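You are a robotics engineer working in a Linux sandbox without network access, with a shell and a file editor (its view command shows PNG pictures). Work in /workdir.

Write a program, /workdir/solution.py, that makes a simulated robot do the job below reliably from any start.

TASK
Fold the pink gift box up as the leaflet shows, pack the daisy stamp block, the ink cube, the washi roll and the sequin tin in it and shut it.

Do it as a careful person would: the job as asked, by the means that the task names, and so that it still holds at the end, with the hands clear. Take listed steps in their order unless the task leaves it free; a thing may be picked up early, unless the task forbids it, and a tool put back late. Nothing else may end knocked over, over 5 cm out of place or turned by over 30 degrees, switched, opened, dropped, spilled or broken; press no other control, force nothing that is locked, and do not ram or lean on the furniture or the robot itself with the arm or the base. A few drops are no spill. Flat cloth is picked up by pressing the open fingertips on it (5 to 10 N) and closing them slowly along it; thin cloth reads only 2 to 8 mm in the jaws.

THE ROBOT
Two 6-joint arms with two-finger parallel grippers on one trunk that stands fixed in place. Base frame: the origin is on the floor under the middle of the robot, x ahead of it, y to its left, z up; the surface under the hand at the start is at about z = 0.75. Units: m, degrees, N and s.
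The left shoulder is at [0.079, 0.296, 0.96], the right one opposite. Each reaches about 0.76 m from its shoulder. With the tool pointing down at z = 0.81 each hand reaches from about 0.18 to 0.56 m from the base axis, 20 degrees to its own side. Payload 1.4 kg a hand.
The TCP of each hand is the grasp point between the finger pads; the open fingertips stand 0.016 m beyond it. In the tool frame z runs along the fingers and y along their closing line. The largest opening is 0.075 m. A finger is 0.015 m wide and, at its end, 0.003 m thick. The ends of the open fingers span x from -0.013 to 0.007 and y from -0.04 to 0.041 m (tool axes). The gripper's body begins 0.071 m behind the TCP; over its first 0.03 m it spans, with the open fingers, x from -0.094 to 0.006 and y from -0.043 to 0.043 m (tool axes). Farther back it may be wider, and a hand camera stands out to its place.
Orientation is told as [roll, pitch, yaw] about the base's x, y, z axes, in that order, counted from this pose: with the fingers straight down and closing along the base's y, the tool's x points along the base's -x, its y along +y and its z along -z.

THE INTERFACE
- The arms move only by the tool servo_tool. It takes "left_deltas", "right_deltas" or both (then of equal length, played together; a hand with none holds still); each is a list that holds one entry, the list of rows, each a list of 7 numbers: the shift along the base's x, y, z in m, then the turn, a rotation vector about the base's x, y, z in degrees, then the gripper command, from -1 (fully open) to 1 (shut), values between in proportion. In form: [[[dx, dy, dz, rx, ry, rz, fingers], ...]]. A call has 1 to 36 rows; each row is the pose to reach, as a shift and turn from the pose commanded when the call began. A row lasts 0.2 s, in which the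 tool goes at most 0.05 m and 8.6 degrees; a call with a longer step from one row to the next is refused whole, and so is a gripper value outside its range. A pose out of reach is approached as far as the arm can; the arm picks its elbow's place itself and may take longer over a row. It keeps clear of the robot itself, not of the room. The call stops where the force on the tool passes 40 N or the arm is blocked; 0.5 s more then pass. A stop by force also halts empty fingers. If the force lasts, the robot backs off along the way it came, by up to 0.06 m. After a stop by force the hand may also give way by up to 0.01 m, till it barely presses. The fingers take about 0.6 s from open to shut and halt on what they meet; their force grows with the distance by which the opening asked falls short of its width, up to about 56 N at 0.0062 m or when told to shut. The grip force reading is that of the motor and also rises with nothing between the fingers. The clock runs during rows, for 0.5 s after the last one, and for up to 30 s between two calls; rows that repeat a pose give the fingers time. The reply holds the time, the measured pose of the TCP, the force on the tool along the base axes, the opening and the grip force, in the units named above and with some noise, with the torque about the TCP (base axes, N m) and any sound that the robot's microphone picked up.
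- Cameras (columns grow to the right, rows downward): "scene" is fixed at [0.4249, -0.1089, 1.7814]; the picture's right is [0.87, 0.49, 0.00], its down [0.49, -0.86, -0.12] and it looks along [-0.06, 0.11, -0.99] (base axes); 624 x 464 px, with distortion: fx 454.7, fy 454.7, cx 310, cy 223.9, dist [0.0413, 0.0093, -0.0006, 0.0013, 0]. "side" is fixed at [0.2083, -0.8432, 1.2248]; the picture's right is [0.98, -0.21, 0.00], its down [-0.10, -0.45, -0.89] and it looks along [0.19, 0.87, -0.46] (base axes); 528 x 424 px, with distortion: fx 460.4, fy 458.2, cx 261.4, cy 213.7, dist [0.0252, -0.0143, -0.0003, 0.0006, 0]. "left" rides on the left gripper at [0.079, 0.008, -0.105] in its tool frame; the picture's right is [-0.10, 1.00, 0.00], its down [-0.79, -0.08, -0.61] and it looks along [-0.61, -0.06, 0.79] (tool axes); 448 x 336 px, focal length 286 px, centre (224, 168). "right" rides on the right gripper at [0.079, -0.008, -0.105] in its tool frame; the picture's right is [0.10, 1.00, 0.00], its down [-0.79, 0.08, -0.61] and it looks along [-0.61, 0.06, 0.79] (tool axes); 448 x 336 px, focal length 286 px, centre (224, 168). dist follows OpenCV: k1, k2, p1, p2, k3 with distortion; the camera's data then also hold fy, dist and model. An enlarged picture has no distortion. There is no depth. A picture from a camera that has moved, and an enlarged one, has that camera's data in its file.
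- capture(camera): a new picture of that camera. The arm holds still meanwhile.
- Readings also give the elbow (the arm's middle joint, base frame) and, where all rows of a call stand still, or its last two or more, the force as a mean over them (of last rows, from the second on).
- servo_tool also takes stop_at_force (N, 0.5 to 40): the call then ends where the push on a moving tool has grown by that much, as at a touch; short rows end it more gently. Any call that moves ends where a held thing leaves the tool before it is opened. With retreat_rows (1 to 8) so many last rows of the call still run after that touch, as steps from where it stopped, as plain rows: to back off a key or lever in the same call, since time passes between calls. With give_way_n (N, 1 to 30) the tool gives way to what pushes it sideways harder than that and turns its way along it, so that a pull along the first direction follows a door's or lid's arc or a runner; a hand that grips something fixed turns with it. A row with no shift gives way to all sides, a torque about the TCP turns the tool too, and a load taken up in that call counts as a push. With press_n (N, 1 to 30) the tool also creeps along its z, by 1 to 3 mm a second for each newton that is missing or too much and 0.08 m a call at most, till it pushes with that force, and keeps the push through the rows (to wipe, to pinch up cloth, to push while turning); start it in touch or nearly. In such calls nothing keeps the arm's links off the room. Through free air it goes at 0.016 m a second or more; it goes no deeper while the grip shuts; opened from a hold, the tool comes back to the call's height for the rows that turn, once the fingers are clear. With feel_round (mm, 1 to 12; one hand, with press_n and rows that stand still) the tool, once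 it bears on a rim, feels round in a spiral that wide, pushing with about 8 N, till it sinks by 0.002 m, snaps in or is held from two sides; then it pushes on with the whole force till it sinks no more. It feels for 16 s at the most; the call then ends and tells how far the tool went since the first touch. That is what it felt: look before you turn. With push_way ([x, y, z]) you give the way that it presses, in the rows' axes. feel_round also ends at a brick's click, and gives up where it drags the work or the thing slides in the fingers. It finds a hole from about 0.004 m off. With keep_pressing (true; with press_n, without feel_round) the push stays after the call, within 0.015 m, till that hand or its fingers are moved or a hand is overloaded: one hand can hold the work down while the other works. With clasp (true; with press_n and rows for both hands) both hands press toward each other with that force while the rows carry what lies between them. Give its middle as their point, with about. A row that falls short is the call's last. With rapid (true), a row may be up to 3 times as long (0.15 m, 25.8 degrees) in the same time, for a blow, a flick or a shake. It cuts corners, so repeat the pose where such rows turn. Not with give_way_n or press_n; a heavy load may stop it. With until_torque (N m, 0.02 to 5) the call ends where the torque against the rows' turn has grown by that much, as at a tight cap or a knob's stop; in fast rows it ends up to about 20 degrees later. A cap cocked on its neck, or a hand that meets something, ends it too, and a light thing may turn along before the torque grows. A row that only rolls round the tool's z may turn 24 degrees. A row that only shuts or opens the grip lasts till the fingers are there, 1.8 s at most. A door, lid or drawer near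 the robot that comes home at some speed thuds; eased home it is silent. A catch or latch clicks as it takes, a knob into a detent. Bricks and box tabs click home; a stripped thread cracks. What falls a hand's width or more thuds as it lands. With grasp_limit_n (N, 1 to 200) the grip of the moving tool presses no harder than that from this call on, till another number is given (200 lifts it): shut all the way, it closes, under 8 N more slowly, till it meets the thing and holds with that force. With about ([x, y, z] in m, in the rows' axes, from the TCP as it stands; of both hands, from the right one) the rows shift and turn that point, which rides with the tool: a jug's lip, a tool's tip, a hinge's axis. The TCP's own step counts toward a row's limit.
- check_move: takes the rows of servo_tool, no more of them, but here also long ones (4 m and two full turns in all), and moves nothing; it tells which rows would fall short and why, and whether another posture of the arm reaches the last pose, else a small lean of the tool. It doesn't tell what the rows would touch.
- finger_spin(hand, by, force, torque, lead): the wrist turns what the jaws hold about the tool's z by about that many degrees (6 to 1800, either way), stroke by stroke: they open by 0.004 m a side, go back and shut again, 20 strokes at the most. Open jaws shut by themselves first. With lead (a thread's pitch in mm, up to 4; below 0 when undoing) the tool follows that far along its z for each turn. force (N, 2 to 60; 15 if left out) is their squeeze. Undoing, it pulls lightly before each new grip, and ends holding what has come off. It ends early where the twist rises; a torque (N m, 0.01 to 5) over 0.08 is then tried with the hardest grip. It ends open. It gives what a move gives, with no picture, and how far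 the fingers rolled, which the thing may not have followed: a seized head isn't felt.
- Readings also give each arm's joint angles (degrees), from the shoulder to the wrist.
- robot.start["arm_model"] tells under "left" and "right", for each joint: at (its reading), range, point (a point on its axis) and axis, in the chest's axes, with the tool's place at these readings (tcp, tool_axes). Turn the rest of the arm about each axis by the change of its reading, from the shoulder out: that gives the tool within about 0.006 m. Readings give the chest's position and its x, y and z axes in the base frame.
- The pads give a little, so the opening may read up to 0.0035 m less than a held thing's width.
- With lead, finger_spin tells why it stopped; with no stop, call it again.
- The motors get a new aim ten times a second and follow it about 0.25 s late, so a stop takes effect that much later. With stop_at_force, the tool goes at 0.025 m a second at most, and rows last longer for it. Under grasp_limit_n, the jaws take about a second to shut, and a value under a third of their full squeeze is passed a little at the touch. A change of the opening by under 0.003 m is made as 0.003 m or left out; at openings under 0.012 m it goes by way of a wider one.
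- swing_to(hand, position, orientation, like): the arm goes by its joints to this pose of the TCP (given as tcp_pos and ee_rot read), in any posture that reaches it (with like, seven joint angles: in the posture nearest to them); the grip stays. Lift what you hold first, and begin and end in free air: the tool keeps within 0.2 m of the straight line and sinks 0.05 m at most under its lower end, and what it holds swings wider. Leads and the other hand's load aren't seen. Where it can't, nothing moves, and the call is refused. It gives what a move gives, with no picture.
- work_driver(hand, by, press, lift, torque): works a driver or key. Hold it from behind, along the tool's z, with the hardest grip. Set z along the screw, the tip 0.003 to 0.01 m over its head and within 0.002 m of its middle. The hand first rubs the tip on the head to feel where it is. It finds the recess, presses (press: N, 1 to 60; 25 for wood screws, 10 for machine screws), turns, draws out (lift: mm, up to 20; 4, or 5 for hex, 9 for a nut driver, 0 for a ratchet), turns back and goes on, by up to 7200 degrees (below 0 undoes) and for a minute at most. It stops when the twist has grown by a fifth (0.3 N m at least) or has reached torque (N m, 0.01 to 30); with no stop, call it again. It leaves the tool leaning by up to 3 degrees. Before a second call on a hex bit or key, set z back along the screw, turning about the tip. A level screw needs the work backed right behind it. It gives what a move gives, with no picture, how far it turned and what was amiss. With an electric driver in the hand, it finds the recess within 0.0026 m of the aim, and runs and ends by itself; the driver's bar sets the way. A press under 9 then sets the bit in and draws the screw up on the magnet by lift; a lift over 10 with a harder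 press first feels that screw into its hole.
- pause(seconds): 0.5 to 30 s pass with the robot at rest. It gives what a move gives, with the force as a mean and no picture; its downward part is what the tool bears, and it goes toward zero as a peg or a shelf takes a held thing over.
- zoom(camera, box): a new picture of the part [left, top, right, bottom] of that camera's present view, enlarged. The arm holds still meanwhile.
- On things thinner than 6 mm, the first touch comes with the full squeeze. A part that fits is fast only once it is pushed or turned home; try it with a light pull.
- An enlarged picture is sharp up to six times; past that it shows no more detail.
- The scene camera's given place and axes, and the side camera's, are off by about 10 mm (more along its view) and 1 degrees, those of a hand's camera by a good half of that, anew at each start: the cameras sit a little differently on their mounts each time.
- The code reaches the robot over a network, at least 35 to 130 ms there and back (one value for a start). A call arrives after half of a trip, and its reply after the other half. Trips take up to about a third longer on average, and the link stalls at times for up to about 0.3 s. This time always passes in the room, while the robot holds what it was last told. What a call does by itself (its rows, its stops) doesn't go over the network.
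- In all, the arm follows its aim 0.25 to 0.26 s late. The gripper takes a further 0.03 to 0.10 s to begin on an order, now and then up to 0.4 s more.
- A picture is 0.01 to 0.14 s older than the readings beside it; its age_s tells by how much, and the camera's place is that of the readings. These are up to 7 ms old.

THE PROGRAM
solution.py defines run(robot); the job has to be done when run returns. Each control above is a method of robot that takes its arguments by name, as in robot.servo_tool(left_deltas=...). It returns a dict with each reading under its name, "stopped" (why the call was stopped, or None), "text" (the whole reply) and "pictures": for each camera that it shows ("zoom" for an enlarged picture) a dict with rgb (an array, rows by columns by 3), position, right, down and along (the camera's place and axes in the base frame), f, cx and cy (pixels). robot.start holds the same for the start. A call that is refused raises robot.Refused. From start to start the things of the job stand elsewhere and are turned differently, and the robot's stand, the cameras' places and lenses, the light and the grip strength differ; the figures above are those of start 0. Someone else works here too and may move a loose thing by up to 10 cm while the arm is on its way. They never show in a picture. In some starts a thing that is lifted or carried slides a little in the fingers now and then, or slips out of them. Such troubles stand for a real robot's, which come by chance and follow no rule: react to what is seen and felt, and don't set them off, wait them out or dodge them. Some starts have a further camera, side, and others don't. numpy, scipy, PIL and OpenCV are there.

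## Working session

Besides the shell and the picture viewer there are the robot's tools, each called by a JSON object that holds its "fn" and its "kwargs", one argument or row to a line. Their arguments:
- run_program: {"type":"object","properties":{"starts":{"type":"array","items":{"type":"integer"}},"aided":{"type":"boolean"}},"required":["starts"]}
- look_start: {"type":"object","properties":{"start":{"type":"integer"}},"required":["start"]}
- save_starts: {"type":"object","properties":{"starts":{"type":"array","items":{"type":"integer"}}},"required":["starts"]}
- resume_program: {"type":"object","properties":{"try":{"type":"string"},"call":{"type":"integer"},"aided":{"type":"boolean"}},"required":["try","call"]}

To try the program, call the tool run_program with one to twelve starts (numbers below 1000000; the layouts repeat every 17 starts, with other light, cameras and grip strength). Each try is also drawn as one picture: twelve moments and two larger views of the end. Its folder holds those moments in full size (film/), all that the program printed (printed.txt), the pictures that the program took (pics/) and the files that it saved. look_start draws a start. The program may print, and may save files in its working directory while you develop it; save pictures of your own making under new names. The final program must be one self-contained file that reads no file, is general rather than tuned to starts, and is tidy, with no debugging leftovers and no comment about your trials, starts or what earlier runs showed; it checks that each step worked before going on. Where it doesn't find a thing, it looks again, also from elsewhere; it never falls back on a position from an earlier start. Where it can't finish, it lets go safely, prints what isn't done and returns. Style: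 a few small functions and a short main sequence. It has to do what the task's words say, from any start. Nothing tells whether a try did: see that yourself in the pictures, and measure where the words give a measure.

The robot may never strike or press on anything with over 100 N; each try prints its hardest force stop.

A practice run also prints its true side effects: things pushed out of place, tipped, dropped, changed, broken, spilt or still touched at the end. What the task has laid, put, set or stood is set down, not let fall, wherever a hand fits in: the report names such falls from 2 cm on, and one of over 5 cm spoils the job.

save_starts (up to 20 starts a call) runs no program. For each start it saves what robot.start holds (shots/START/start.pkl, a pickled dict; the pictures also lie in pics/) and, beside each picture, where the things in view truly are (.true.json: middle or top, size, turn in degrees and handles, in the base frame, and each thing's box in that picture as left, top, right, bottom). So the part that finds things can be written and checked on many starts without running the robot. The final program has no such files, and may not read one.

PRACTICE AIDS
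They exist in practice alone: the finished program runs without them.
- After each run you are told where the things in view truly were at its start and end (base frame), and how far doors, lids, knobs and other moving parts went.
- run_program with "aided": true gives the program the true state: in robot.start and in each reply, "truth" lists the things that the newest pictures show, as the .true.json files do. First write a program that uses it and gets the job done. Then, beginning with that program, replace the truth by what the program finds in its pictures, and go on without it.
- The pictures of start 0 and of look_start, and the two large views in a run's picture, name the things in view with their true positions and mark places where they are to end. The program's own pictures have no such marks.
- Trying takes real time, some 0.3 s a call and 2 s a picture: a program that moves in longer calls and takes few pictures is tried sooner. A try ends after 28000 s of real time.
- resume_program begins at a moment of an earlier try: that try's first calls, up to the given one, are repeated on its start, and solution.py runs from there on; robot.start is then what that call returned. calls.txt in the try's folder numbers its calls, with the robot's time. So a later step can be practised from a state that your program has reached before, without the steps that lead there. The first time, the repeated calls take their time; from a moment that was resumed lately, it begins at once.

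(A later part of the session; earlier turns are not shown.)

{"fn": "run_program", "kwargs": {
  "starts": [3,8,11,4,1,2],
  "aided": true
}}

```text
start 3: the program ran to its end; ended at 122 s after 49 calls; force stops 0; side effects: none; picture: runs/081_start3/film.png
truly, at the start (base frame, m): pink gift box middle [0.552, -0.21, 0.751], turned 159.0 degrees; daisy stamp block middle [0.492, 0.154, 0.768], turned -45.0 degrees; pink gift box inside top [0.551, -0.212, 0.753], turned 159.0 degrees; ink cube middle [0.544, 0.093, 0.768], turned -55.0 degrees; washi roll middle [0.424, 0.095, 0.768], turned 131.0 degrees; sequin tin middle [0.476, 0.034, 0.767], turned -39.0 degrees; order board middle [0.484, 0.094, 0.754], turned -49.0 degrees; pink gift box right back ear middle [0.4, -0.27, 0.751], turned to 0.0 degrees (shut 90.0, open 0.0); pink gift box right side middle [0.439, -0.167, 0.751], turned to 0.0 degrees (shut 90.0, open 0.0); pink gift box right front ear middle [0.479, -0.062, 0.751], turned to -0.0 degrees (shut 90.0, open 0.0); pink gift box right lid wing middle [0.37, -0.375, 0.751], turned to 0.0 degrees (shut 90.0, open 0.0); pink gift box back wall middle [0.512, -0.313, 0.751], turned to -0.0 degrees (shut 90.0, open 0.0); pink gift box lid middle [0.475, -0.412, 0.751], turned to 0.0 degrees (shut 90.0, open 0.0); pink gift box front wall middle [0.591, -0.106, 0.751], turned to -0.0 degrees (shut 90.0, open 0.0); pink gift box wall top middle [0.601, -0.081, 0.751], turned to -0.0 degrees (shut 90.0, open 0.0); pink gift box inner wall middle [0.611, -0.056, 0.751], turned to 0.0 degrees (shut 90.0, open 0.0)
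truly, at the end (base frame, m): pink gift box middle [0.49, -0.222, 0.752], turned 159.0 degrees; daisy stamp block middle [0.491, 0.154, 0.768], turned -46.0 degrees; pink gift box inside top [0.489, -0.224, 0.753], turned 159.0 degrees; ink cube middle [0.543, 0.093, 0.768], turned -56.0 degrees; washi roll middle [0.423, 0.096, 0.768], turned 130.0 degrees; sequin tin middle [0.475, 0.035, 0.767], turned -40.0 degrees; pink gift box back wall middle [0.451, -0.326, 0.751], turned to -0.0 degrees (shut 90.0, open 0.0); pink gift box right back ear middle [0.338, -0.283, 0.752], turned to 0.0 degrees (shut 90.0, open 0.0); pink gift box right side middle [0.377, -0.18, 0.752], turned to 0.0 degrees (shut 90.0, open 0.0); pink gift box left back ear middle [0.564, -0.367, 0.752], turned to 0.0 degrees (shut 90.0, open 0.0); pink gift box lid middle [0.414, -0.424, 0.751], turned to 0.0 degrees (shut 90.0, open 0.0); pink gift box left side middle [0.603, -0.264, 0.752], turned to 0.0 degrees (shut 90.0, open 0.0); pink gift box right lid wing middle [0.309, -0.389, 0.752], turned to 0.0 degrees (shut 90.0, open 0.0); pink gift box front wall middle [0.529, -0.118, 0.752], turned to 0.0 degrees (shut 90.0, open 0.0); pink gift box left lid wing middle [0.516, -0.466, 0.752], turned to 0.0 degrees (shut 90.0, open 0.0); pink gift box wall top middle [0.538, -0.093, 0.752], turned to 0.0 degrees (shut 90.0, open 0.0)
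truly, parts that move: pink gift box right back ear turns from 90 (shut) to 0 (open) degrees: 0 at the start, 0 to 0 on the way, 0 at the end; pink gift box right side turns from 90 (shut) to 0 (open) degrees: 0 at the start, 0 to 0 on the way, 0 at the end; pink gift box right front ear turns from 90 (shut) to 0 (open) degrees: -0 at the start, -0 to -0 on the way, -0 at the end; pink gift box right lid wing turns from 90 (shut) to 0 (open) degrees: 0 at the start, 0 to 0 on the way, 0 at the end; pink gift box back wall turns from 90 (shut) to 0 (open) degrees: -0 at the start, -0 to -0 on the way, -0 at the end; pink gift box lid turns from 90 (shut) to 0 (open) degrees: 0 at the start, 0 to 0 on the way, 0 at the end; pink gift box front wall turns from 90 (shut) to 0 (open) degrees: -0 at the start, -0 to -0 on the way, 0 at the end; pink gift box wall top turns from 90 (shut) to 0 (open) degrees: -0 at the start, -0 to -0 on the way, 0 at the end

start 8: the program ran to its end; ended at 122 s after 49 calls; force stops 0; side effects: none; picture: runs/081_start8/film.png
truly, at the start (base frame, m): pink gift box middle [0.367, -0.228, 0.751], turned 179.0 degrees; daisy stamp block middle [0.442, 0.105, 0.768], turned -127.0 degrees; pink gift box inside top [0.367, -0.23, 0.753], turned 179.0 degrees; ink cube middle [0.39, 0.044, 0.768], turned -137.0 degrees; washi roll middle [0.374, 0.164, 0.768], turned 49.0 degrees; sequin tin middle [0.322, 0.103, 0.767], turned -121.0 degrees; pink gift box right front ear middle [0.249, -0.113, 0.751], turned to -0.0 degrees (shut 90.0, open 0.0); pink gift box front wall middle [0.37, -0.117, 0.751], turned to -0.0 degrees (shut 90.0, open 0.0); pink gift box wall top middle [0.37, -0.09, 0.751], turned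 to -0.0 degrees (shut 90.0, open 0.0); pink gift box right side middle [0.247, -0.225, 0.751], turned to 0.0 degrees (shut 90.0, open 0.0); pink gift box inner wall middle [0.371, -0.063, 0.751], turned to 0.0 degrees (shut 90.0, open 0.0); pink gift box left front ear middle [0.49, -0.118, 0.751], turned to -0.0 degrees (shut 90.0, open 0.0); pink gift box right back ear middle [0.245, -0.336, 0.751], turned to 0.0 degrees (shut 90.0, open 0.0); pink gift box back wall middle [0.365, -0.339, 0.751], turned to -0.0 degrees (shut 90.0, open 0.0); pink gift box left side middle [0.488, -0.231, 0.751], turned to 0.0 degrees (shut 90.0, open 0.0); order board middle [0.382, 0.104, 0.754], turned -131.0 degrees
truly, at the end (base frame, m): pink gift box middle [0.367, -0.228, 0.752], turned 179.0 degrees; daisy stamp block middle [0.442, 0.105, 0.768], turned -127.0 degrees; pink gift box inside top [0.367, -0.23, 0.753], turned 179.0 degrees; ink cube middle [0.39, 0.044, 0.768], turned -137.0 degrees; washi roll middle [0.374, 0.164, 0.768], turned 49.0 degrees; sequin tin middle [0.322, 0.103, 0.767], turned -121.0 degrees; pink gift box back wall middle [0.365, -0.339, 0.752], turned to 0.0 degrees (shut 90.0, open 0.0); pink gift box right back ear middle [0.244, -0.336, 0.752], turned to 0.0 degrees (shut 90.0, open 0.0); pink gift box right side middle [0.247, -0.225, 0.752], turned to 0.0 degrees (shut 90.0, open 0.0); pink gift box left back ear middle [0.485, -0.341, 0.752], turned to 0.0 degrees (shut 90.0, open 0.0); pink gift box left side middle [0.488, -0.231, 0.752], turned to 0.0 degrees (shut 90.0, open 0.0); pink gift box lid middle [0.363, -0.444, 0.752], turned to -0.0 degrees (shut 90.0, open 0.0); pink gift box front wall middle [0.37, -0.117, 0.752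], turned to 0.0 degrees (shut 90.0, open 0.0); pink gift box right lid wing middle [0.252, -0.445, 0.752], turned to 0.0 degrees (shut 90.0, open 0.0); pink gift box wall top middle [0.37, -0.09, 0.752], turned to -0.0 degrees (shut 90.0, open 0.0); pink gift box left lid wing middle [0.473, -0.45, 0.752], turned to 0.0 degrees (shut 90.0, open 0.0)
truly, parts that move: pink gift box right front ear turns from 90 (shut) to 0 (open) degrees: -0 at the start, -0 to -0 on the way, -0 at the end; pink gift box front wall turns from 90 (shut) to 0 (open) degrees: -0 at the start, -0 to -0 on the way, 0 at the end; pink gift box wall top turns from 90 (shut) to 0 (open) degrees: -0 at the start, -0 to -0 on the way, -0 at the end; pink gift box right side turns from 90 (shut) to 0 (open) degrees: 0 at the start, 0 to 0 on the way, 0 at the end; pink gift box inner wall turns from 90 (shut) to 0 (open) degrees: 0 at the start, 0 to 0 on the way, 0 at the end; pink gift box left front ear turns from 90 (shut) to 0 (open) degrees: -0 at the start, -0 to -0 on the way, -0 at the end; pink gift box right back ear turns from 90 (shut) to 0 (open) degrees: 0 at the start, 0 to 0 on the way, 0 at the end; pink gift box back wall turns from 90 (shut) to 0 (open) degrees: -0 at the start, -0 to -0 on the way, 0 at the end

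start 11: the program ran to its end; ended at 116 s after 50 calls; force stops 0; side effects: none; picture: runs/081_start11/film.png
truly, at the start (base frame, m): pink gift box middle [0.488, -0.3, 0.751], turned 168.0 degrees; daisy stamp block middle [0.515, 0.005, 0.768], turned 150.0 degrees; pink gift box inside top [0.488, -0.302, 0.753], turned 168.0 degrees; ink cube middle [0.449, 0.05, 0.768], turned 140.0 degrees; washi roll middle [0.565, 0.08, 0.768], turned -34.0 degrees; sequin tin middle [0.499, 0.125, 0.767], turned 156.0 degrees; pink gift box right side middle [0.37, -0.276, 0.751], turned to 0.0 degrees (shut 90.0, open 0.0); pink gift box right front ear middle [0.392, -0.165, 0.751], turned to -0.0 degrees (shut 90.0, open 0.0); pink gift box right back ear middle [0.348, -0.384, 0.751], turned to 0.0 degrees (shut 90.0, open 0.0); pink gift box front wall middle [0.51, -0.191, 0.751], turned to -0.0 degrees (shut 90.0, open 0.0); pink gift box back wall middle [0.466, -0.408, 0.751], turned to -0.0 degrees (shut 90.0, open 0.0); pink gift box wall top middle [0.516, -0.165, 0.751], turned to -0.0 degrees (shut 90.0, open 0.0); pink gift box inner wall middle [0.521, -0.138, 0.751], turned to 0.0 degrees (shut 90.0, open 0.0); pink gift box right lid wing middle [0.335, -0.493, 0.751], turned to 0.0 degrees (shut 90.0, open 0.0); pink gift box lid middle [0.444, -0.512, 0.751], turned to 0.0 degrees (shut 90.0, open 0.0); pink gift box left side middle [0.606, -0.324, 0.751], turned to 0.0 degrees (shut 90.0, open 0.0)
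truly, at the end (base frame, m): pink gift box middle [0.441, -0.299, 0.752], turned 170.0 degrees; daisy stamp block middle [0.515, 0.005, 0.768], turned 150.0 degrees; pink gift box inside top [0.441, -0.301, 0.753], turned 170.0 degrees; ink cube middle [0.449, 0.05, 0.768], turned 140.0 degrees; washi roll middle [0.565, 0.08, 0.768], turned -34.0 degrees; sequin tin middle [0.499, 0.125, 0.767], turned 156.0 degrees; pink gift box back wall middle [0.422, -0.408, 0.751], turned to -0.0 degrees (shut 90.0, open 0.0); pink gift box right back ear middle [0.303, -0.387, 0.752], turned to 0.0 degrees (shut 90.0, open 0.0); pink gift box right side middle [0.322, -0.278, 0.752], turned to 0.0 degrees (shut 90.0, open 0.0); pink gift box lid middle [0.404, -0.512, 0.751], turned to 0.0 degrees (shut 90.0, open 0.0); pink gift box left back ear middle [0.541, -0.428, 0.752], turned to 0.0 degrees (shut 90.0, open 0.0); pink gift box left side middle [0.56, -0.32, 0.752], turned to 0.0 degrees (shut 90.0, open 0.0); pink gift box right lid wing middle [0.294, -0.496, 0.752], turned to 0.0 degrees (shut 90.0, open 0.0); pink gift box front wall middle [0.46, -0.19, 0.752], turned to 0.0 degrees (shut 90.0, open 0.0); pink gift box right front ear middle [0.341, -0.167, 0.752], turned to 0.0 degrees (shut 90.0, open 0.0); pink gift box wall top middle [0.465, -0.163, 0.752], turned to 0.0 degrees (shut 90.0, open 0.0)
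truly, parts that move: pink gift box right side turns from 90 (shut) to 0 (open) degrees: 0 at the start, 0 to 0 on the way, 0 at the end; pink gift box right front ear turns from 90 (shut) to 0 (open) degrees: -0 at the start, -0 to -0 on the way, 0 at the end; pink gift box right back ear turns from 90 (shut) to 0 (open) degrees: 0 at the start, 0 to 0 on the way, 0 at the end; pink gift box front wall turns from 90 (shut) to 0 (open) degrees: -0 at the start, -0 to -0 on the way, 0 at the end; pink gift box back wall turns from 90 (shut) to 0 (open) degrees: -0 at the start, -0 to -0 on the way, -0 at the end; pink gift box wall top turns from 90 (shut) to 0 (open) degrees: -0 at the start, -0 to -0 on the way, 0 at the end; pink gift box inner wall turns from 90 (shut) to 0 (open) degrees: 0 at the start, 0 to 0 on the way, 0 at the end; pink gift box right lid wing turns from 90 (shut) to 0 (open) degrees: 0 at the start, 0 to 0 on the way, 0 at the end

start 4: the program ran to its end; ended at 119 s after 49 calls; force stops 0; side effects: none; picture: runs/081_start4/film.png
truly, at the start (base frame, m): pink gift box middle [0.431, -0.19, 0.751], turned 141.0 degrees; daisy stamp block middle [0.361, 0.151, 0.768], turned 20.0 degrees; pink gift box inside top [0.43, -0.191, 0.753], turned 141.0 degrees; ink cube middle [0.438, 0.173, 0.768], turned 10.0 degrees; washi roll middle [0.386, 0.065, 0.768], turned -164.0 degrees; sequin tin middle [0.463, 0.087, 0.767], turned 26.0 degrees; order board middle [0.412, 0.119, 0.754], turned 16.0 degrees; pink gift box right side middle [0.338, -0.113, 0.751], turned to 0.0 degrees (shut 90.0, open 0.0); pink gift box right back ear middle [0.268, -0.198, 0.751], turned to 0.0 degrees (shut 90.0, open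 0.0); pink gift box right front ear middle [0.41, -0.026, 0.751], turned to -0.0 degrees (shut 90.0, open 0.0); pink gift box back wall middle [0.361, -0.275, 0.751], turned to -0.0 degrees (shut 90.0, open 0.0); pink gift box right lid wing middle [0.206, -0.289, 0.751], turned to 0.0 degrees (shut 90.0, open 0.0); pink gift box front wall middle [0.502, -0.104, 0.751], turned to -0.0 degrees (shut 90.0, open 0.0); pink gift box lid middle [0.294, -0.357, 0.751], turned to -0.0 degrees (shut 90.0, open 0.0); pink gift box wall top middle [0.519, -0.083, 0.751], turned to -0.0 degrees (shut 90.0, open 0.0); pink gift box inner wall middle [0.536, -0.062, 0.751], turned to -0.0 degrees (shut 90.0, open 0.0)
truly, at the end (base frame, m): pink gift box middle [0.435, -0.209, 0.752], turned 145.0 degrees; daisy stamp block middle [0.361, 0.151, 0.768], turned 20.0 degrees; pink gift box inside top [0.434, -0.21, 0.753], turned 145.0 degrees; ink cube middle [0.438, 0.173, 0.768], turned 10.0 degrees; washi roll middle [0.386, 0.065, 0.768], turned -164.0 degrees; sequin tin middle [0.463, 0.087, 0.767], turned 26.0 degrees; pink gift box back wall middle [0.371, -0.299, 0.751], turned to -0.0 degrees (shut 90.0, open 0.0); pink gift box left back ear middle [0.47, -0.368, 0.752], turned to 0.0 degrees (shut 90.0, open 0.0); pink gift box lid middle [0.31, -0.385, 0.751], turned to 0.0 degrees (shut 90.0, open 0.0); pink gift box right back ear middle [0.273, -0.229, 0.752], turned to 0.0 degrees (shut 90.0, open 0.0); pink gift box left side middle [0.534, -0.279, 0.752], turned to 0.0 degrees (shut 90.0, open 0.0); pink gift box right side middle [0.337, -0.139, 0.752], turned to 0.0 degrees (shut 90.0, open 0.0); pink gift box left lid wing middle [0.399, -0.452, 0.752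], turned to 0.0 degrees (shut 90.0, open 0.0); pink gift box right lid wing middle [0.218, -0.324, 0.752], turned to 0.0 degrees (shut 90.0, open 0.0); pink gift box front wall middle [0.499, -0.118, 0.752], turned to 0.0 degrees (shut 90.0, open 0.0); pink gift box wall top middle [0.515, -0.096, 0.752], turned to -0.0 degrees (shut 90.0, open 0.0)
truly, parts that move: pink gift box right side turns from 90 (shut) to 0 (open) degrees: 0 at the start, 0 to 0 on the way, 0 at the end; pink gift box right back ear turns from 90 (shut) to 0 (open) degrees: 0 at the start, 0 to 0 on the way, 0 at the end; pink gift box right front ear turns from 90 (shut) to 0 (open) degrees: -0 at the start, -0 to -0 on the way, -0 at the end; pink gift box back wall turns from 90 (shut) to 0 (open) degrees: -0 at the start, -0 to -0 on the way, -0 at the end; pink gift box right lid wing turns from 90 (shut) to 0 (open) degrees: 0 at the start, 0 to 0 on the way, 0 at the end; pink gift box front wall turns from 90 (shut) to 0 (open) degrees: -0 at the start, -0 to -0 on the way, 0 at the end; pink gift box lid turns from 90 (shut) to 0 (open) degrees: -0 at the start, -0 to -0 on the way, 0 at the end; pink gift box wall top turns from 90 (shut) to 0 (open) degrees: -0 at the start, -0 to -0 on the way, -0 at the end

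start 1: the program ran to its end; ended at 127 s after 49 calls; force stops 0; side effects: none; picture: runs/081_start1/film.png
truly, at the start (base frame, m): pink gift box middle [0.393, -0.133, 0.751], turned -165.0 degrees; daisy stamp block middle [0.547, 0.223, 0.768], turned -144.0 degrees; pink gift box inside top [0.393, -0.135, 0.753], turned -165.0 degrees; ink cube middle [0.478, 0.181, 0.768], turned -154.0 degrees; washi roll middle [0.5, 0.299, 0.768], turned 32.0 degrees; sequin tin middle [0.431, 0.257, 0.767], turned -138.0 degrees; pink gift box right front ear middle [0.247, -0.055, 0.751], turned to -0.0 degrees (shut 90.0, open 0.0); pink gift box right side middle [0.276, -0.164, 0.751], turned to 0.0 degrees (shut 90.0, open 0.0); pink gift box front wall middle [0.364, -0.026, 0.751], turned to -0.0 degrees (shut 90.0, open 0.0); pink gift box wall top middle [0.357, 0.0, 0.751], turned to -0.0 degrees (shut 90.0, open 0.0); pink gift box inner wall middle [0.35, 0.026, 0.751], turned to 0.0 degrees (shut 90.0, open 0.0); order board middle [0.489, 0.24, 0.754], turned -148.0 degrees; pink gift box right back ear middle [0.304, -0.271, 0.751], turned to 0.0 degrees (shut 90.0, open 0.0); pink gift box left front ear middle [0.48, 0.006, 0.751], turned to -0.0 degrees (shut 90.0, open 0.0); pink gift box back wall middle [0.421, -0.24, 0.751], turned to -0.0 degrees (shut 90.0, open 0.0); pink gift box left side middle [0.509, -0.102, 0.751], turned to 0.0 degrees (shut 90.0, open 0.0)
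truly, at the end (base frame, m): pink gift box middle [0.388, -0.192, 0.752], turned -171.0 degrees; daisy stamp block middle [0.547, 0.223, 0.768], turned -144.0 degrees; pink gift box inside top [0.388, -0.194, 0.753], turned -171.0 degrees; ink cube middle [0.478, 0.181, 0.768], turned -154.0 degrees; washi roll middle [0.5, 0.299, 0.768], turned 32.0 degrees; sequin tin middle [0.431, 0.257, 0.767], turned -138.0 degrees; pink gift box back wall middle [0.406, -0.302, 0.752], turned to 0.0 degrees (shut 90.0, open 0.0); pink gift box right back ear middle [0.287, -0.32, 0.752], turned to 0.0 degrees (shut 90.0, open 0.0); pink gift box lid middle [0.423, -0.406, 0.752], turned to -0.0 degrees (shut 90.0, open 0.0); pink gift box right side middle [0.269, -0.212, 0.752], turned to 0.0 degrees (shut 90.0, open 0.0); pink gift box left back ear middle [0.524, -0.282, 0.752], turned to 0.0 degrees (shut 90.0, open 0.0); pink gift box left side middle [0.507, -0.173, 0.752], turned to 0.0 degrees (shut 90.0, open 0.0); pink gift box right lid wing middle [0.314, -0.427, 0.752], turned to 0.0 degrees (shut 90.0, open 0.0); pink gift box left lid wing middle [0.532, -0.391, 0.752], turned to 0.0 degrees (shut 90.0, open 0.0); pink gift box front wall middle [0.37, -0.083, 0.752], turned to 0.0 degrees (shut 90.0, open 0.0); pink gift box right front ear middle [0.251, -0.101, 0.752], turned to 0.0 degrees (shut 90.0, open 0.0)
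truly, parts that move: pink gift box right front ear turns from 90 (shut) to 0 (open) degrees: -0 at the start, -0 to -0 on the way, 0 at the end; pink gift box right side turns from 90 (shut) to 0 (open) degrees: 0 at the start, 0 to 0 on the way, 0 at the end; pink gift box front wall turns from 90 (shut) to 0 (open) degrees: -0 at the start, -0 to -0 on the way, 0 at the end; pink gift box wall top turns from 90 (shut) to 0 (open) degrees: -0 at the start, -0 to -0 on the way, 0 at the end; pink gift box inner wall turns from 90 (shut) to 0 (open) degrees: 0 at the start, 0 to 0 on the way, 0 at the end; pink gift box right back ear turns from 90 (shut) to 0 (open) degrees: 0 at the start, 0 to 0 on the way, 0 at the end; pink gift box left front ear turns from 90 (shut) to 0 (open) degrees: -0 at the start, -0 to -0 on the way, -0 at the end; pink gift box back wall turns from 90 (shut) to 0 (open) degrees: -0 at the start, -0 to -0 on the way, 0 at the end

start 2: the program ran to its end; ended at 122 s after 49 calls; force stops 0; side effects: none; picture: runs/081_start2/film.png
truly, at the start (base frame, m): pink gift box middle [0.389, -0.09, 0.751], turned 149.0 degrees; daisy stamp block middle [0.49, 0.223, 0.768], turned -167.0 degrees; pink gift box inside top [0.388, -0.092, 0.753], turned 149.0 degrees; ink cube middle [0.411, 0.211, 0.768], turned -177.0 degrees; washi roll middle [0.476, 0.312, 0.768], turned 9.0 degrees; sequin tin middle [0.397, 0.3, 0.767], turned -161.0 degrees; pink gift box right side middle [0.286, -0.027, 0.751], turned to 0.0 degrees (shut 90.0, open 0.0); pink gift box right back ear middle [0.229, -0.122, 0.751], turned to 0.0 degrees (shut 90.0, open 0.0); pink gift box right front ear middle [0.345, 0.069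, 0.751], turned to -0.0 degrees (shut 90.0, open 0.0); pink gift box back wall middle [0.331, -0.185, 0.751], turned to -0.0 degrees (shut 90.0, open 0.0); pink gift box front wall middle [0.447, 0.004, 0.751], turned to -0.0 degrees (shut 90.0, open 0.0); pink gift box wall top middle [0.461, 0.028, 0.751], turned to -0.0 degrees (shut 90.0, open 0.0); pink gift box right lid wing middle [0.18, -0.22, 0.751], turned to 0.0 degrees (shut 90.0, open 0.0); pink gift box inner wall middle [0.475, 0.051, 0.751], turned to -0.0 degrees (shut 90.0, open 0.0); pink gift box lid middle [0.276, -0.275, 0.751], turned to -0.0 degrees (shut 90.0, open 0.0); pink gift box left side middle [0.492, -0.153, 0.751], turned to 0.0 degrees (shut 90.0, open 0.0)
truly, at the end (base frame, m): pink gift box middle [0.402, -0.175, 0.752], turned 152.0 degrees; daisy stamp block middle [0.49, 0.223, 0.768], turned -167.0 degrees; pink gift box inside top [0.402, -0.176, 0.753], turned 152.0 degrees; ink cube middle [0.411, 0.211, 0.768], turned -177.0 degrees; washi roll middle [0.476, 0.312, 0.768], turned 9.0 degrees; sequin tin middle [0.397, 0.3, 0.767], turned -161.0 degrees; pink gift box back wall middle [0.351, -0.273, 0.751], turned to 0.0 degrees (shut 90.0, open 0.0); pink gift box left back ear middle [0.458, -0.328, 0.752], turned to 0.0 degrees (shut 90.0, open 0.0); pink gift box lid middle [0.302, -0.367, 0.751], turned to 0.0 degrees (shut 90.0, open 0.0); pink gift box left side middle [0.509, -0.231, 0.752], turned to 0.0 degrees (shut 90.0, open 0.0); pink gift box left lid wing middle [0.399, -0.421, 0.752], turned to 0.0 degrees (shut 90.0, open 0.0); pink gift box right back ear middle [0.245, -0.217, 0.752], turned to 0.0 degrees (shut 90.0, open 0.0); pink gift box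 right side middle [0.295, -0.119, 0.752], turned to 0.0 degrees (shut 90.0, open 0.0); pink gift box right lid wing middle [0.203, -0.318, 0.752], turned to 0.0 degrees (shut 90.0, open 0.0); pink gift box front wall middle [0.454, -0.077, 0.752], turned to -0.0 degrees (shut 90.0, open 0.0); pink gift box lid flap middle [0.256, -0.456, 0.751], turned to -0.0 degrees (shut 90.0, open 0.0)
truly, parts that move: pink gift box right side turns from 90 (shut) to 0 (open) degrees: 0 at the start, 0 to 0 on the way, 0 at the end; pink gift box right back ear turns from 90 (shut) to 0 (open) degrees: 0 at the start, 0 to 0 on the way, 0 at the end; pink gift box right front ear turns from 90 (shut) to 0 (open) degrees: -0 at the start, -0 to -0 on the way, -0 at the end; pink gift box back wall turns from 90 (shut) to 0 (open) degrees: -0 at the start, -0 to -0 on the way, 0 at the end; pink gift box front wall turns from 90 (shut) to 0 (open) degrees: -0 at the start, -0 to -0 on the way, -0 at the end; pink gift box wall top turns from 90 (shut) to 0 (open) degrees: -0 at the start, -0 to -0 on the way, -0 at the end; pink gift box right lid wing turns from 90 (shut) to 0 (open) degrees: 0 at the start, 0 to 0 on the way, 0 at the end; pink gift box inner wall turns from 90 (shut) to 0 (open) degrees: -0 at the start, -0 to -0 on the way, -0 at the end
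```

```bash
cd /workdir && for d in $(ls -d runs/081*); do echo $d; grep -E "^(==|FAILED|MISHAP|room|WRONG)" $d/log.txt | cut -c1-150 | uniq -c; done
```

```text
runs/081_start1
      1 room 196 583 1298 [482.6 237.4] [468 128]
      1 == done 0 prepare call 39 sim 110 real 80
      1 FAILED fold_sides TypeError("keep() got multiple values for argument 'name'") (), v.focal, v.centre, v.camera) for v in views], place=self.place, angl
runs/081_start11
      1 room 300 652 1300 [504.2  74.2] [512 -40]
      1 == done 0 prepare call 39 sim 100 real 69
      1 FAILED fold_sides TypeError("keep() got multiple values for argument 'name'") (), v.focal, v.centre, v.camera) for v in views], place=self.place, angl
runs/081_start2
      1 room 204 577 1269 [436.  252.2] [388 156]
      1 == done 0 prepare call 39 sim 104 real 73
      1 FAILED fold_sides TypeError("keep() got multiple values for argument 'name'") (), v.focal, v.centre, v.camera) for v in views], place=self.place, angl
runs/081_start3
      1 room 352 730 1278 [485.   82.4] [464 -24]
      1 == done 0 prepare call 39 sim 105 real 79
      1 FAILED fold_sides TypeError("keep() got multiple values for argument 'name'") (), v.focal, v.centre, v.camera) for v in views], place=self.place, angl
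runs/081_start4
      1 room 236 610 1278 [401.3 120.5] [352  20]
      1 == done 0 prepare call 39 sim 103 real 75
      1 FAILED fold_sides TypeError("keep() got multiple values for argument 'name'") (), v.focal, v.centre, v.camera) for v in views], place=self.place, angl
runs/081_start8
      1 room 156 495 1287 [359.5  99.4] [376  -8]
      1 == done 0 prepare call 39 sim 109 real 79
      1 FAILED fold_sides TypeError("keep() got multiple values for argument 'name'") (), v.focal, v.centre, v.camera) for v in views], place=self.place, angl
```

```bash
cd /workdir && ls && wc -l src/* && cat src/dev.py && cat mk.py
```

```text
dryall.py
exp.py
exp_lid_ok.py
kin.py
kin2.py
lib0.py
lib1.py
mk.py
mont.py
off.py
pics
runs
shots
solution.py
src
src_hook
src_v1
start0
v.sh
vis0.py
   75 src/a_geom.py
  264 src/b_arm.py
   69 src/c_box.py
  300 src/d_eye.py
   77 src/dev.py
  493 src/e_steps.py
 1278 total
import pickle, time, base64, zlib, traceback
_log = open('log.txt', 'w'); _rows = open('rows.txt', 'w'); _t0 = time.time(); _kept = [0]; _B = []
np.set_printoptions(linewidth=220, suppress=True, precision=1)
def log(*a, **k): print(*a, file=_log, flush=True, **k)
def keep(name, **data):
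    _kept[0] += 1
    if KEEP: pickle.dump(data, open('%s_%03d.pkl' % (name, _kept[0]), 'wb'))
def remarks(r):
    extra = [l for l in r['text'].split('\n') if not l.startswith(('time', 'left_', 'right_', 'chest', 'stops so far', 'left joints', 'right joints'))]
    if extra: log('TEXT', extra)
def short(n): return ''.join(w[0] for w in n.split()) if ' ' in n else n
def true_angles(robot):
    out = {}
    for t in robot.truth:
        if 'now' in t:
            n = t['name'].replace('pink gift box ', '').replace('right', 'near').replace('left', 'far').replace('lid ', '').replace(' wall', '').replace('wall ', '')
            out[n] = t['now']
    return out
def true_box(b):
    t = [t for t in b.robot.truth if t['name'] == 'pink gift box']
    if not t: return None
    T = pose(world(t[0]['centre']) - 1.5 * Z, turn(Z, t[0]['yaw'] - 180))
    if not hasattr(b, 'to_mine'): b.to_mine = b.place @ inv(T)
    d = between(np.eye(4), inv(b.place) @ b.to_mine @ T)
    return np.r_[d[[0, 1, 2, 5]], t[0]['tilt']].round().astype(int)
def cheat(b):
    b.robot.capture(camera='scene')
    b.angles.update({k: v for k, v in true_angles(b.robot).items() if k in b.angles})
    t = [t for t in b.robot.truth if t['name'] == 'pink gift box']
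    b.place = b.to_mine @ pose(world(t[0]['centre']) * [1, 1, 0], turn(Z, t[0]['yaw'] - 180)); b.place[2, 3] = 0
    log('cheat', b.place[:2, 3], rotvec(b.place[:3, :3])[2].round(), ' '.join('%s:%.0f' % (short(k), v) for k, v in b.angles.items() if abs(v) > 1))
def report(b, names, score, x, doubt):
    ta = true_angles(b.robot); off = true_box(b)
    log('  look#%d' % _kept[0], b.place[:2, 3].round(), round(rotvec(b.place[:3, :3])[2], 1), 'sc', int(score), 'off', off, ' '.join('%s %.0f(%s)' % (short(n), b.angles[n], ta.get(n, '?')) for n in names))
    if CHEAT and off is not None:
        if norm(off[:2]) > 6 or abs(off[3]) > 3: log('WRONG place'); b.place = b.place @ pose((*off[:2], 0), turn(Z, off[3]))
        for n in names:
            if abs(ta.get(n, b.angles[n]) - b.angles[n]) > (3 if b.angles[n] > 60 or ta.get(n, 0) > 60 else 7): log('WRONG', n); b.angles[n] = ta[n]
def show(b, arm, tag='', half=0, cam='side', at=None):
    b = _B[0]; p = arm.at(); F = arm.frame[:3, :3].T
    if half and PICS:
        c = b.robot.cams.get(cam) or b.robot.cams['scene']; cam = cam if cam in b.robot.cams else 'scene'
        d = apply(inv(stated_pose(c)), apply(arm.frame, p + 10 * Z if at is None else at)); x, y = d[:2] / d[2] * c['f'] + [c['cx'], c['cy']]; w = half / d[2] * c['f']; H, W = c['shape']
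        try: b.robot.zoom(camera=cam, box=[int(max(0, x - w)), int(max(0, y - w * H / W)), int(min(W, x + w)), int(min(H, y + w * H / W))]); _kept[0] += 1; cv2.imwrite('s_%03d.png' % _kept[0], cv2.putText(b.robot.last['pictures']['zoom']['rgb'][..., ::-1].copy(), str(tag), (5, 35), 0, 1.2, (0, 255, 255), 2))
        except b.robot.Refused as e: log(e)
    log(tag, arm.name[0], p.round().astype(int), 'e', (p - arm.aim()[:3, 3]).round().astype(int), 'F', (F @ arm.read('ft_force')).round().astype(int), 'Ty%.1f' % (F @ arm.read('torque'))[1], 'o%.0f/%.0f' % (arm.opening(), arm.read('grasp_force')),
        'box', true_box(b), ' '.join('%s:%.0f' % (short(k), v) for k, v in sorted(true_angles(b.robot).items()) if abs(v - b.robot.shown.get(k, 0)) > 0.9))
    b.robot.shown.update({k: v for k, v in true_angles(b.robot).items() if abs(v - b.robot.shown.get(k, 0)) > 0.9})
class Spy:
    def __init__(s, robot):
        s.r = robot; s.start = robot.start; s.Refused = robot.Refused; s.n = 0; s.truth = robot.start.get('truth', []); s.shown = {}
        s.cams = {k: {**{a: b for a, b in v.items() if a != 'rgb'}, 'shape': v['rgb'].shape[:2]} for k, v in robot.start.get('pictures', {}).items()}
    def __getattr__(s, k):
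        def f(**a):
            s.n += 1; prev = s.__dict__.get('last', {}); s.last = getattr(s.r, k)(**a)
            if k == 'servo_tool':
                h = 'left' if 'left_deltas' in a else 'right'
                print(s.n, h, s.last['time'], s.last['stopped'], '\n', np.array(a[h + '_deltas'][0]) * [1e3, 1e3, 1e3, 1, 1, 1, 1], '\n', *[s.last[h + '_' + x] for x in ('tcp_pos', 'ee_rot', 'joint angles', 'ft_force')], file=_rows, flush=True)
            pass; s.truth = s.last.get('truth') or s.truth; s.time = s.last.get('time', s.__dict__.get('time', 0)); return s.last
        return f
def save(b, i):
    arm = lambda a: {**a.__dict__, 'robot': None, 'other': None, 'reply': {k: v for k, v in a.reply.items() if k.startswith(('left', 'right'))}}
    d = {**b.__dict__, 'robot': (b.robot.n, b.robot.cams), 'left': arm(b.left), 'right': arm(b.right), 'scene': {**b.scene, 'rgb': 0 * b.scene['rgb']}}
    open('ck_%d.txt' % i, 'w').write('%d\n' % b.robot.n + base64.b64encode(zlib.compress(pickle.dumps(d))).decode())
def run(robot):
    robot = Spy(robot)
    if STATE:
        d = pickle.loads(zlib.decompress(base64.b64decode(STATE))); b = Bench.__new__(Bench); b.__dict__.update(d); robot.n, robot.cams = d['robot']; b.robot = robot
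        for h in ('left', 'right'): a = Arm.__new__(Arm); a.__dict__.update(d[h]); a.robot = robot; a.low[2] = 38; setattr(b, h, a); a.__dict__.setdefault('last_row', (a.command, 1 - a.gap / 37.5)); a.__dict__.setdefault('squeeze', 25)
        b.left.other, b.right.other = b.right, b.left; b.left.reply = b.right.reply = robot.start if 'left_tcp_pos' in robot.start else b.left.reply
    else: b = Bench(robot)
    _B[:] = [b]
    for i, step in list(enumerate(STEPS))[FIRST:LAST + 1]:
        name = step.__name__
        try: step(b)
        except Exception as e: log('FAILED', name, repr(e), traceback.format_exc()[-500:] if not isinstance(e, Stuck) else ''); break
        save(b, i + 1); log('== done', i, name, 'call', robot.n, 'sim', round(robot.time), 'real', round(time.time() - _t0))
#!/usr/bin/env python3
"""mk.py first last [run]  : dev build ; mk.py final"""
import sys,glob,os
src=''.join(open(f).read() for f in sorted(glob.glob('/workdir/src/[a-z]_*.py')))
if sys.argv[1]=='final':
    src=''.join(l for l in src.splitlines(True) if not l.rstrip().endswith('#dev'))
else:
    a,b=int(sys.argv[1]),int(sys.argv[2]); state=''
    if a:
        d=glob.glob(f'/workdir/runs/{sys.argv[3]}*')[0]; n,state=open(f'{d}/ck_{a}.txt').read().split('\n'); print('resume',os.path.basename(d),n)
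    src+=f"\nCHEAT={os.environ.get('CHEAT',0)}\nFIRST,LAST,STATE,PICS,KEEP={a},{b},{state!r},{os.environ.get('PICS',1)},{os.environ.get('KEEP',1)}\n"+open('/workdir/src/dev.py').read()
if os.environ.get('EXP'): src+=open('/workdir/exp.py').read()+'\nSTEPS=[exp]*(FIRST+1)\n'
compile(src,'solution.py','exec'); open('/workdir/solution.py','w').write(src)
```

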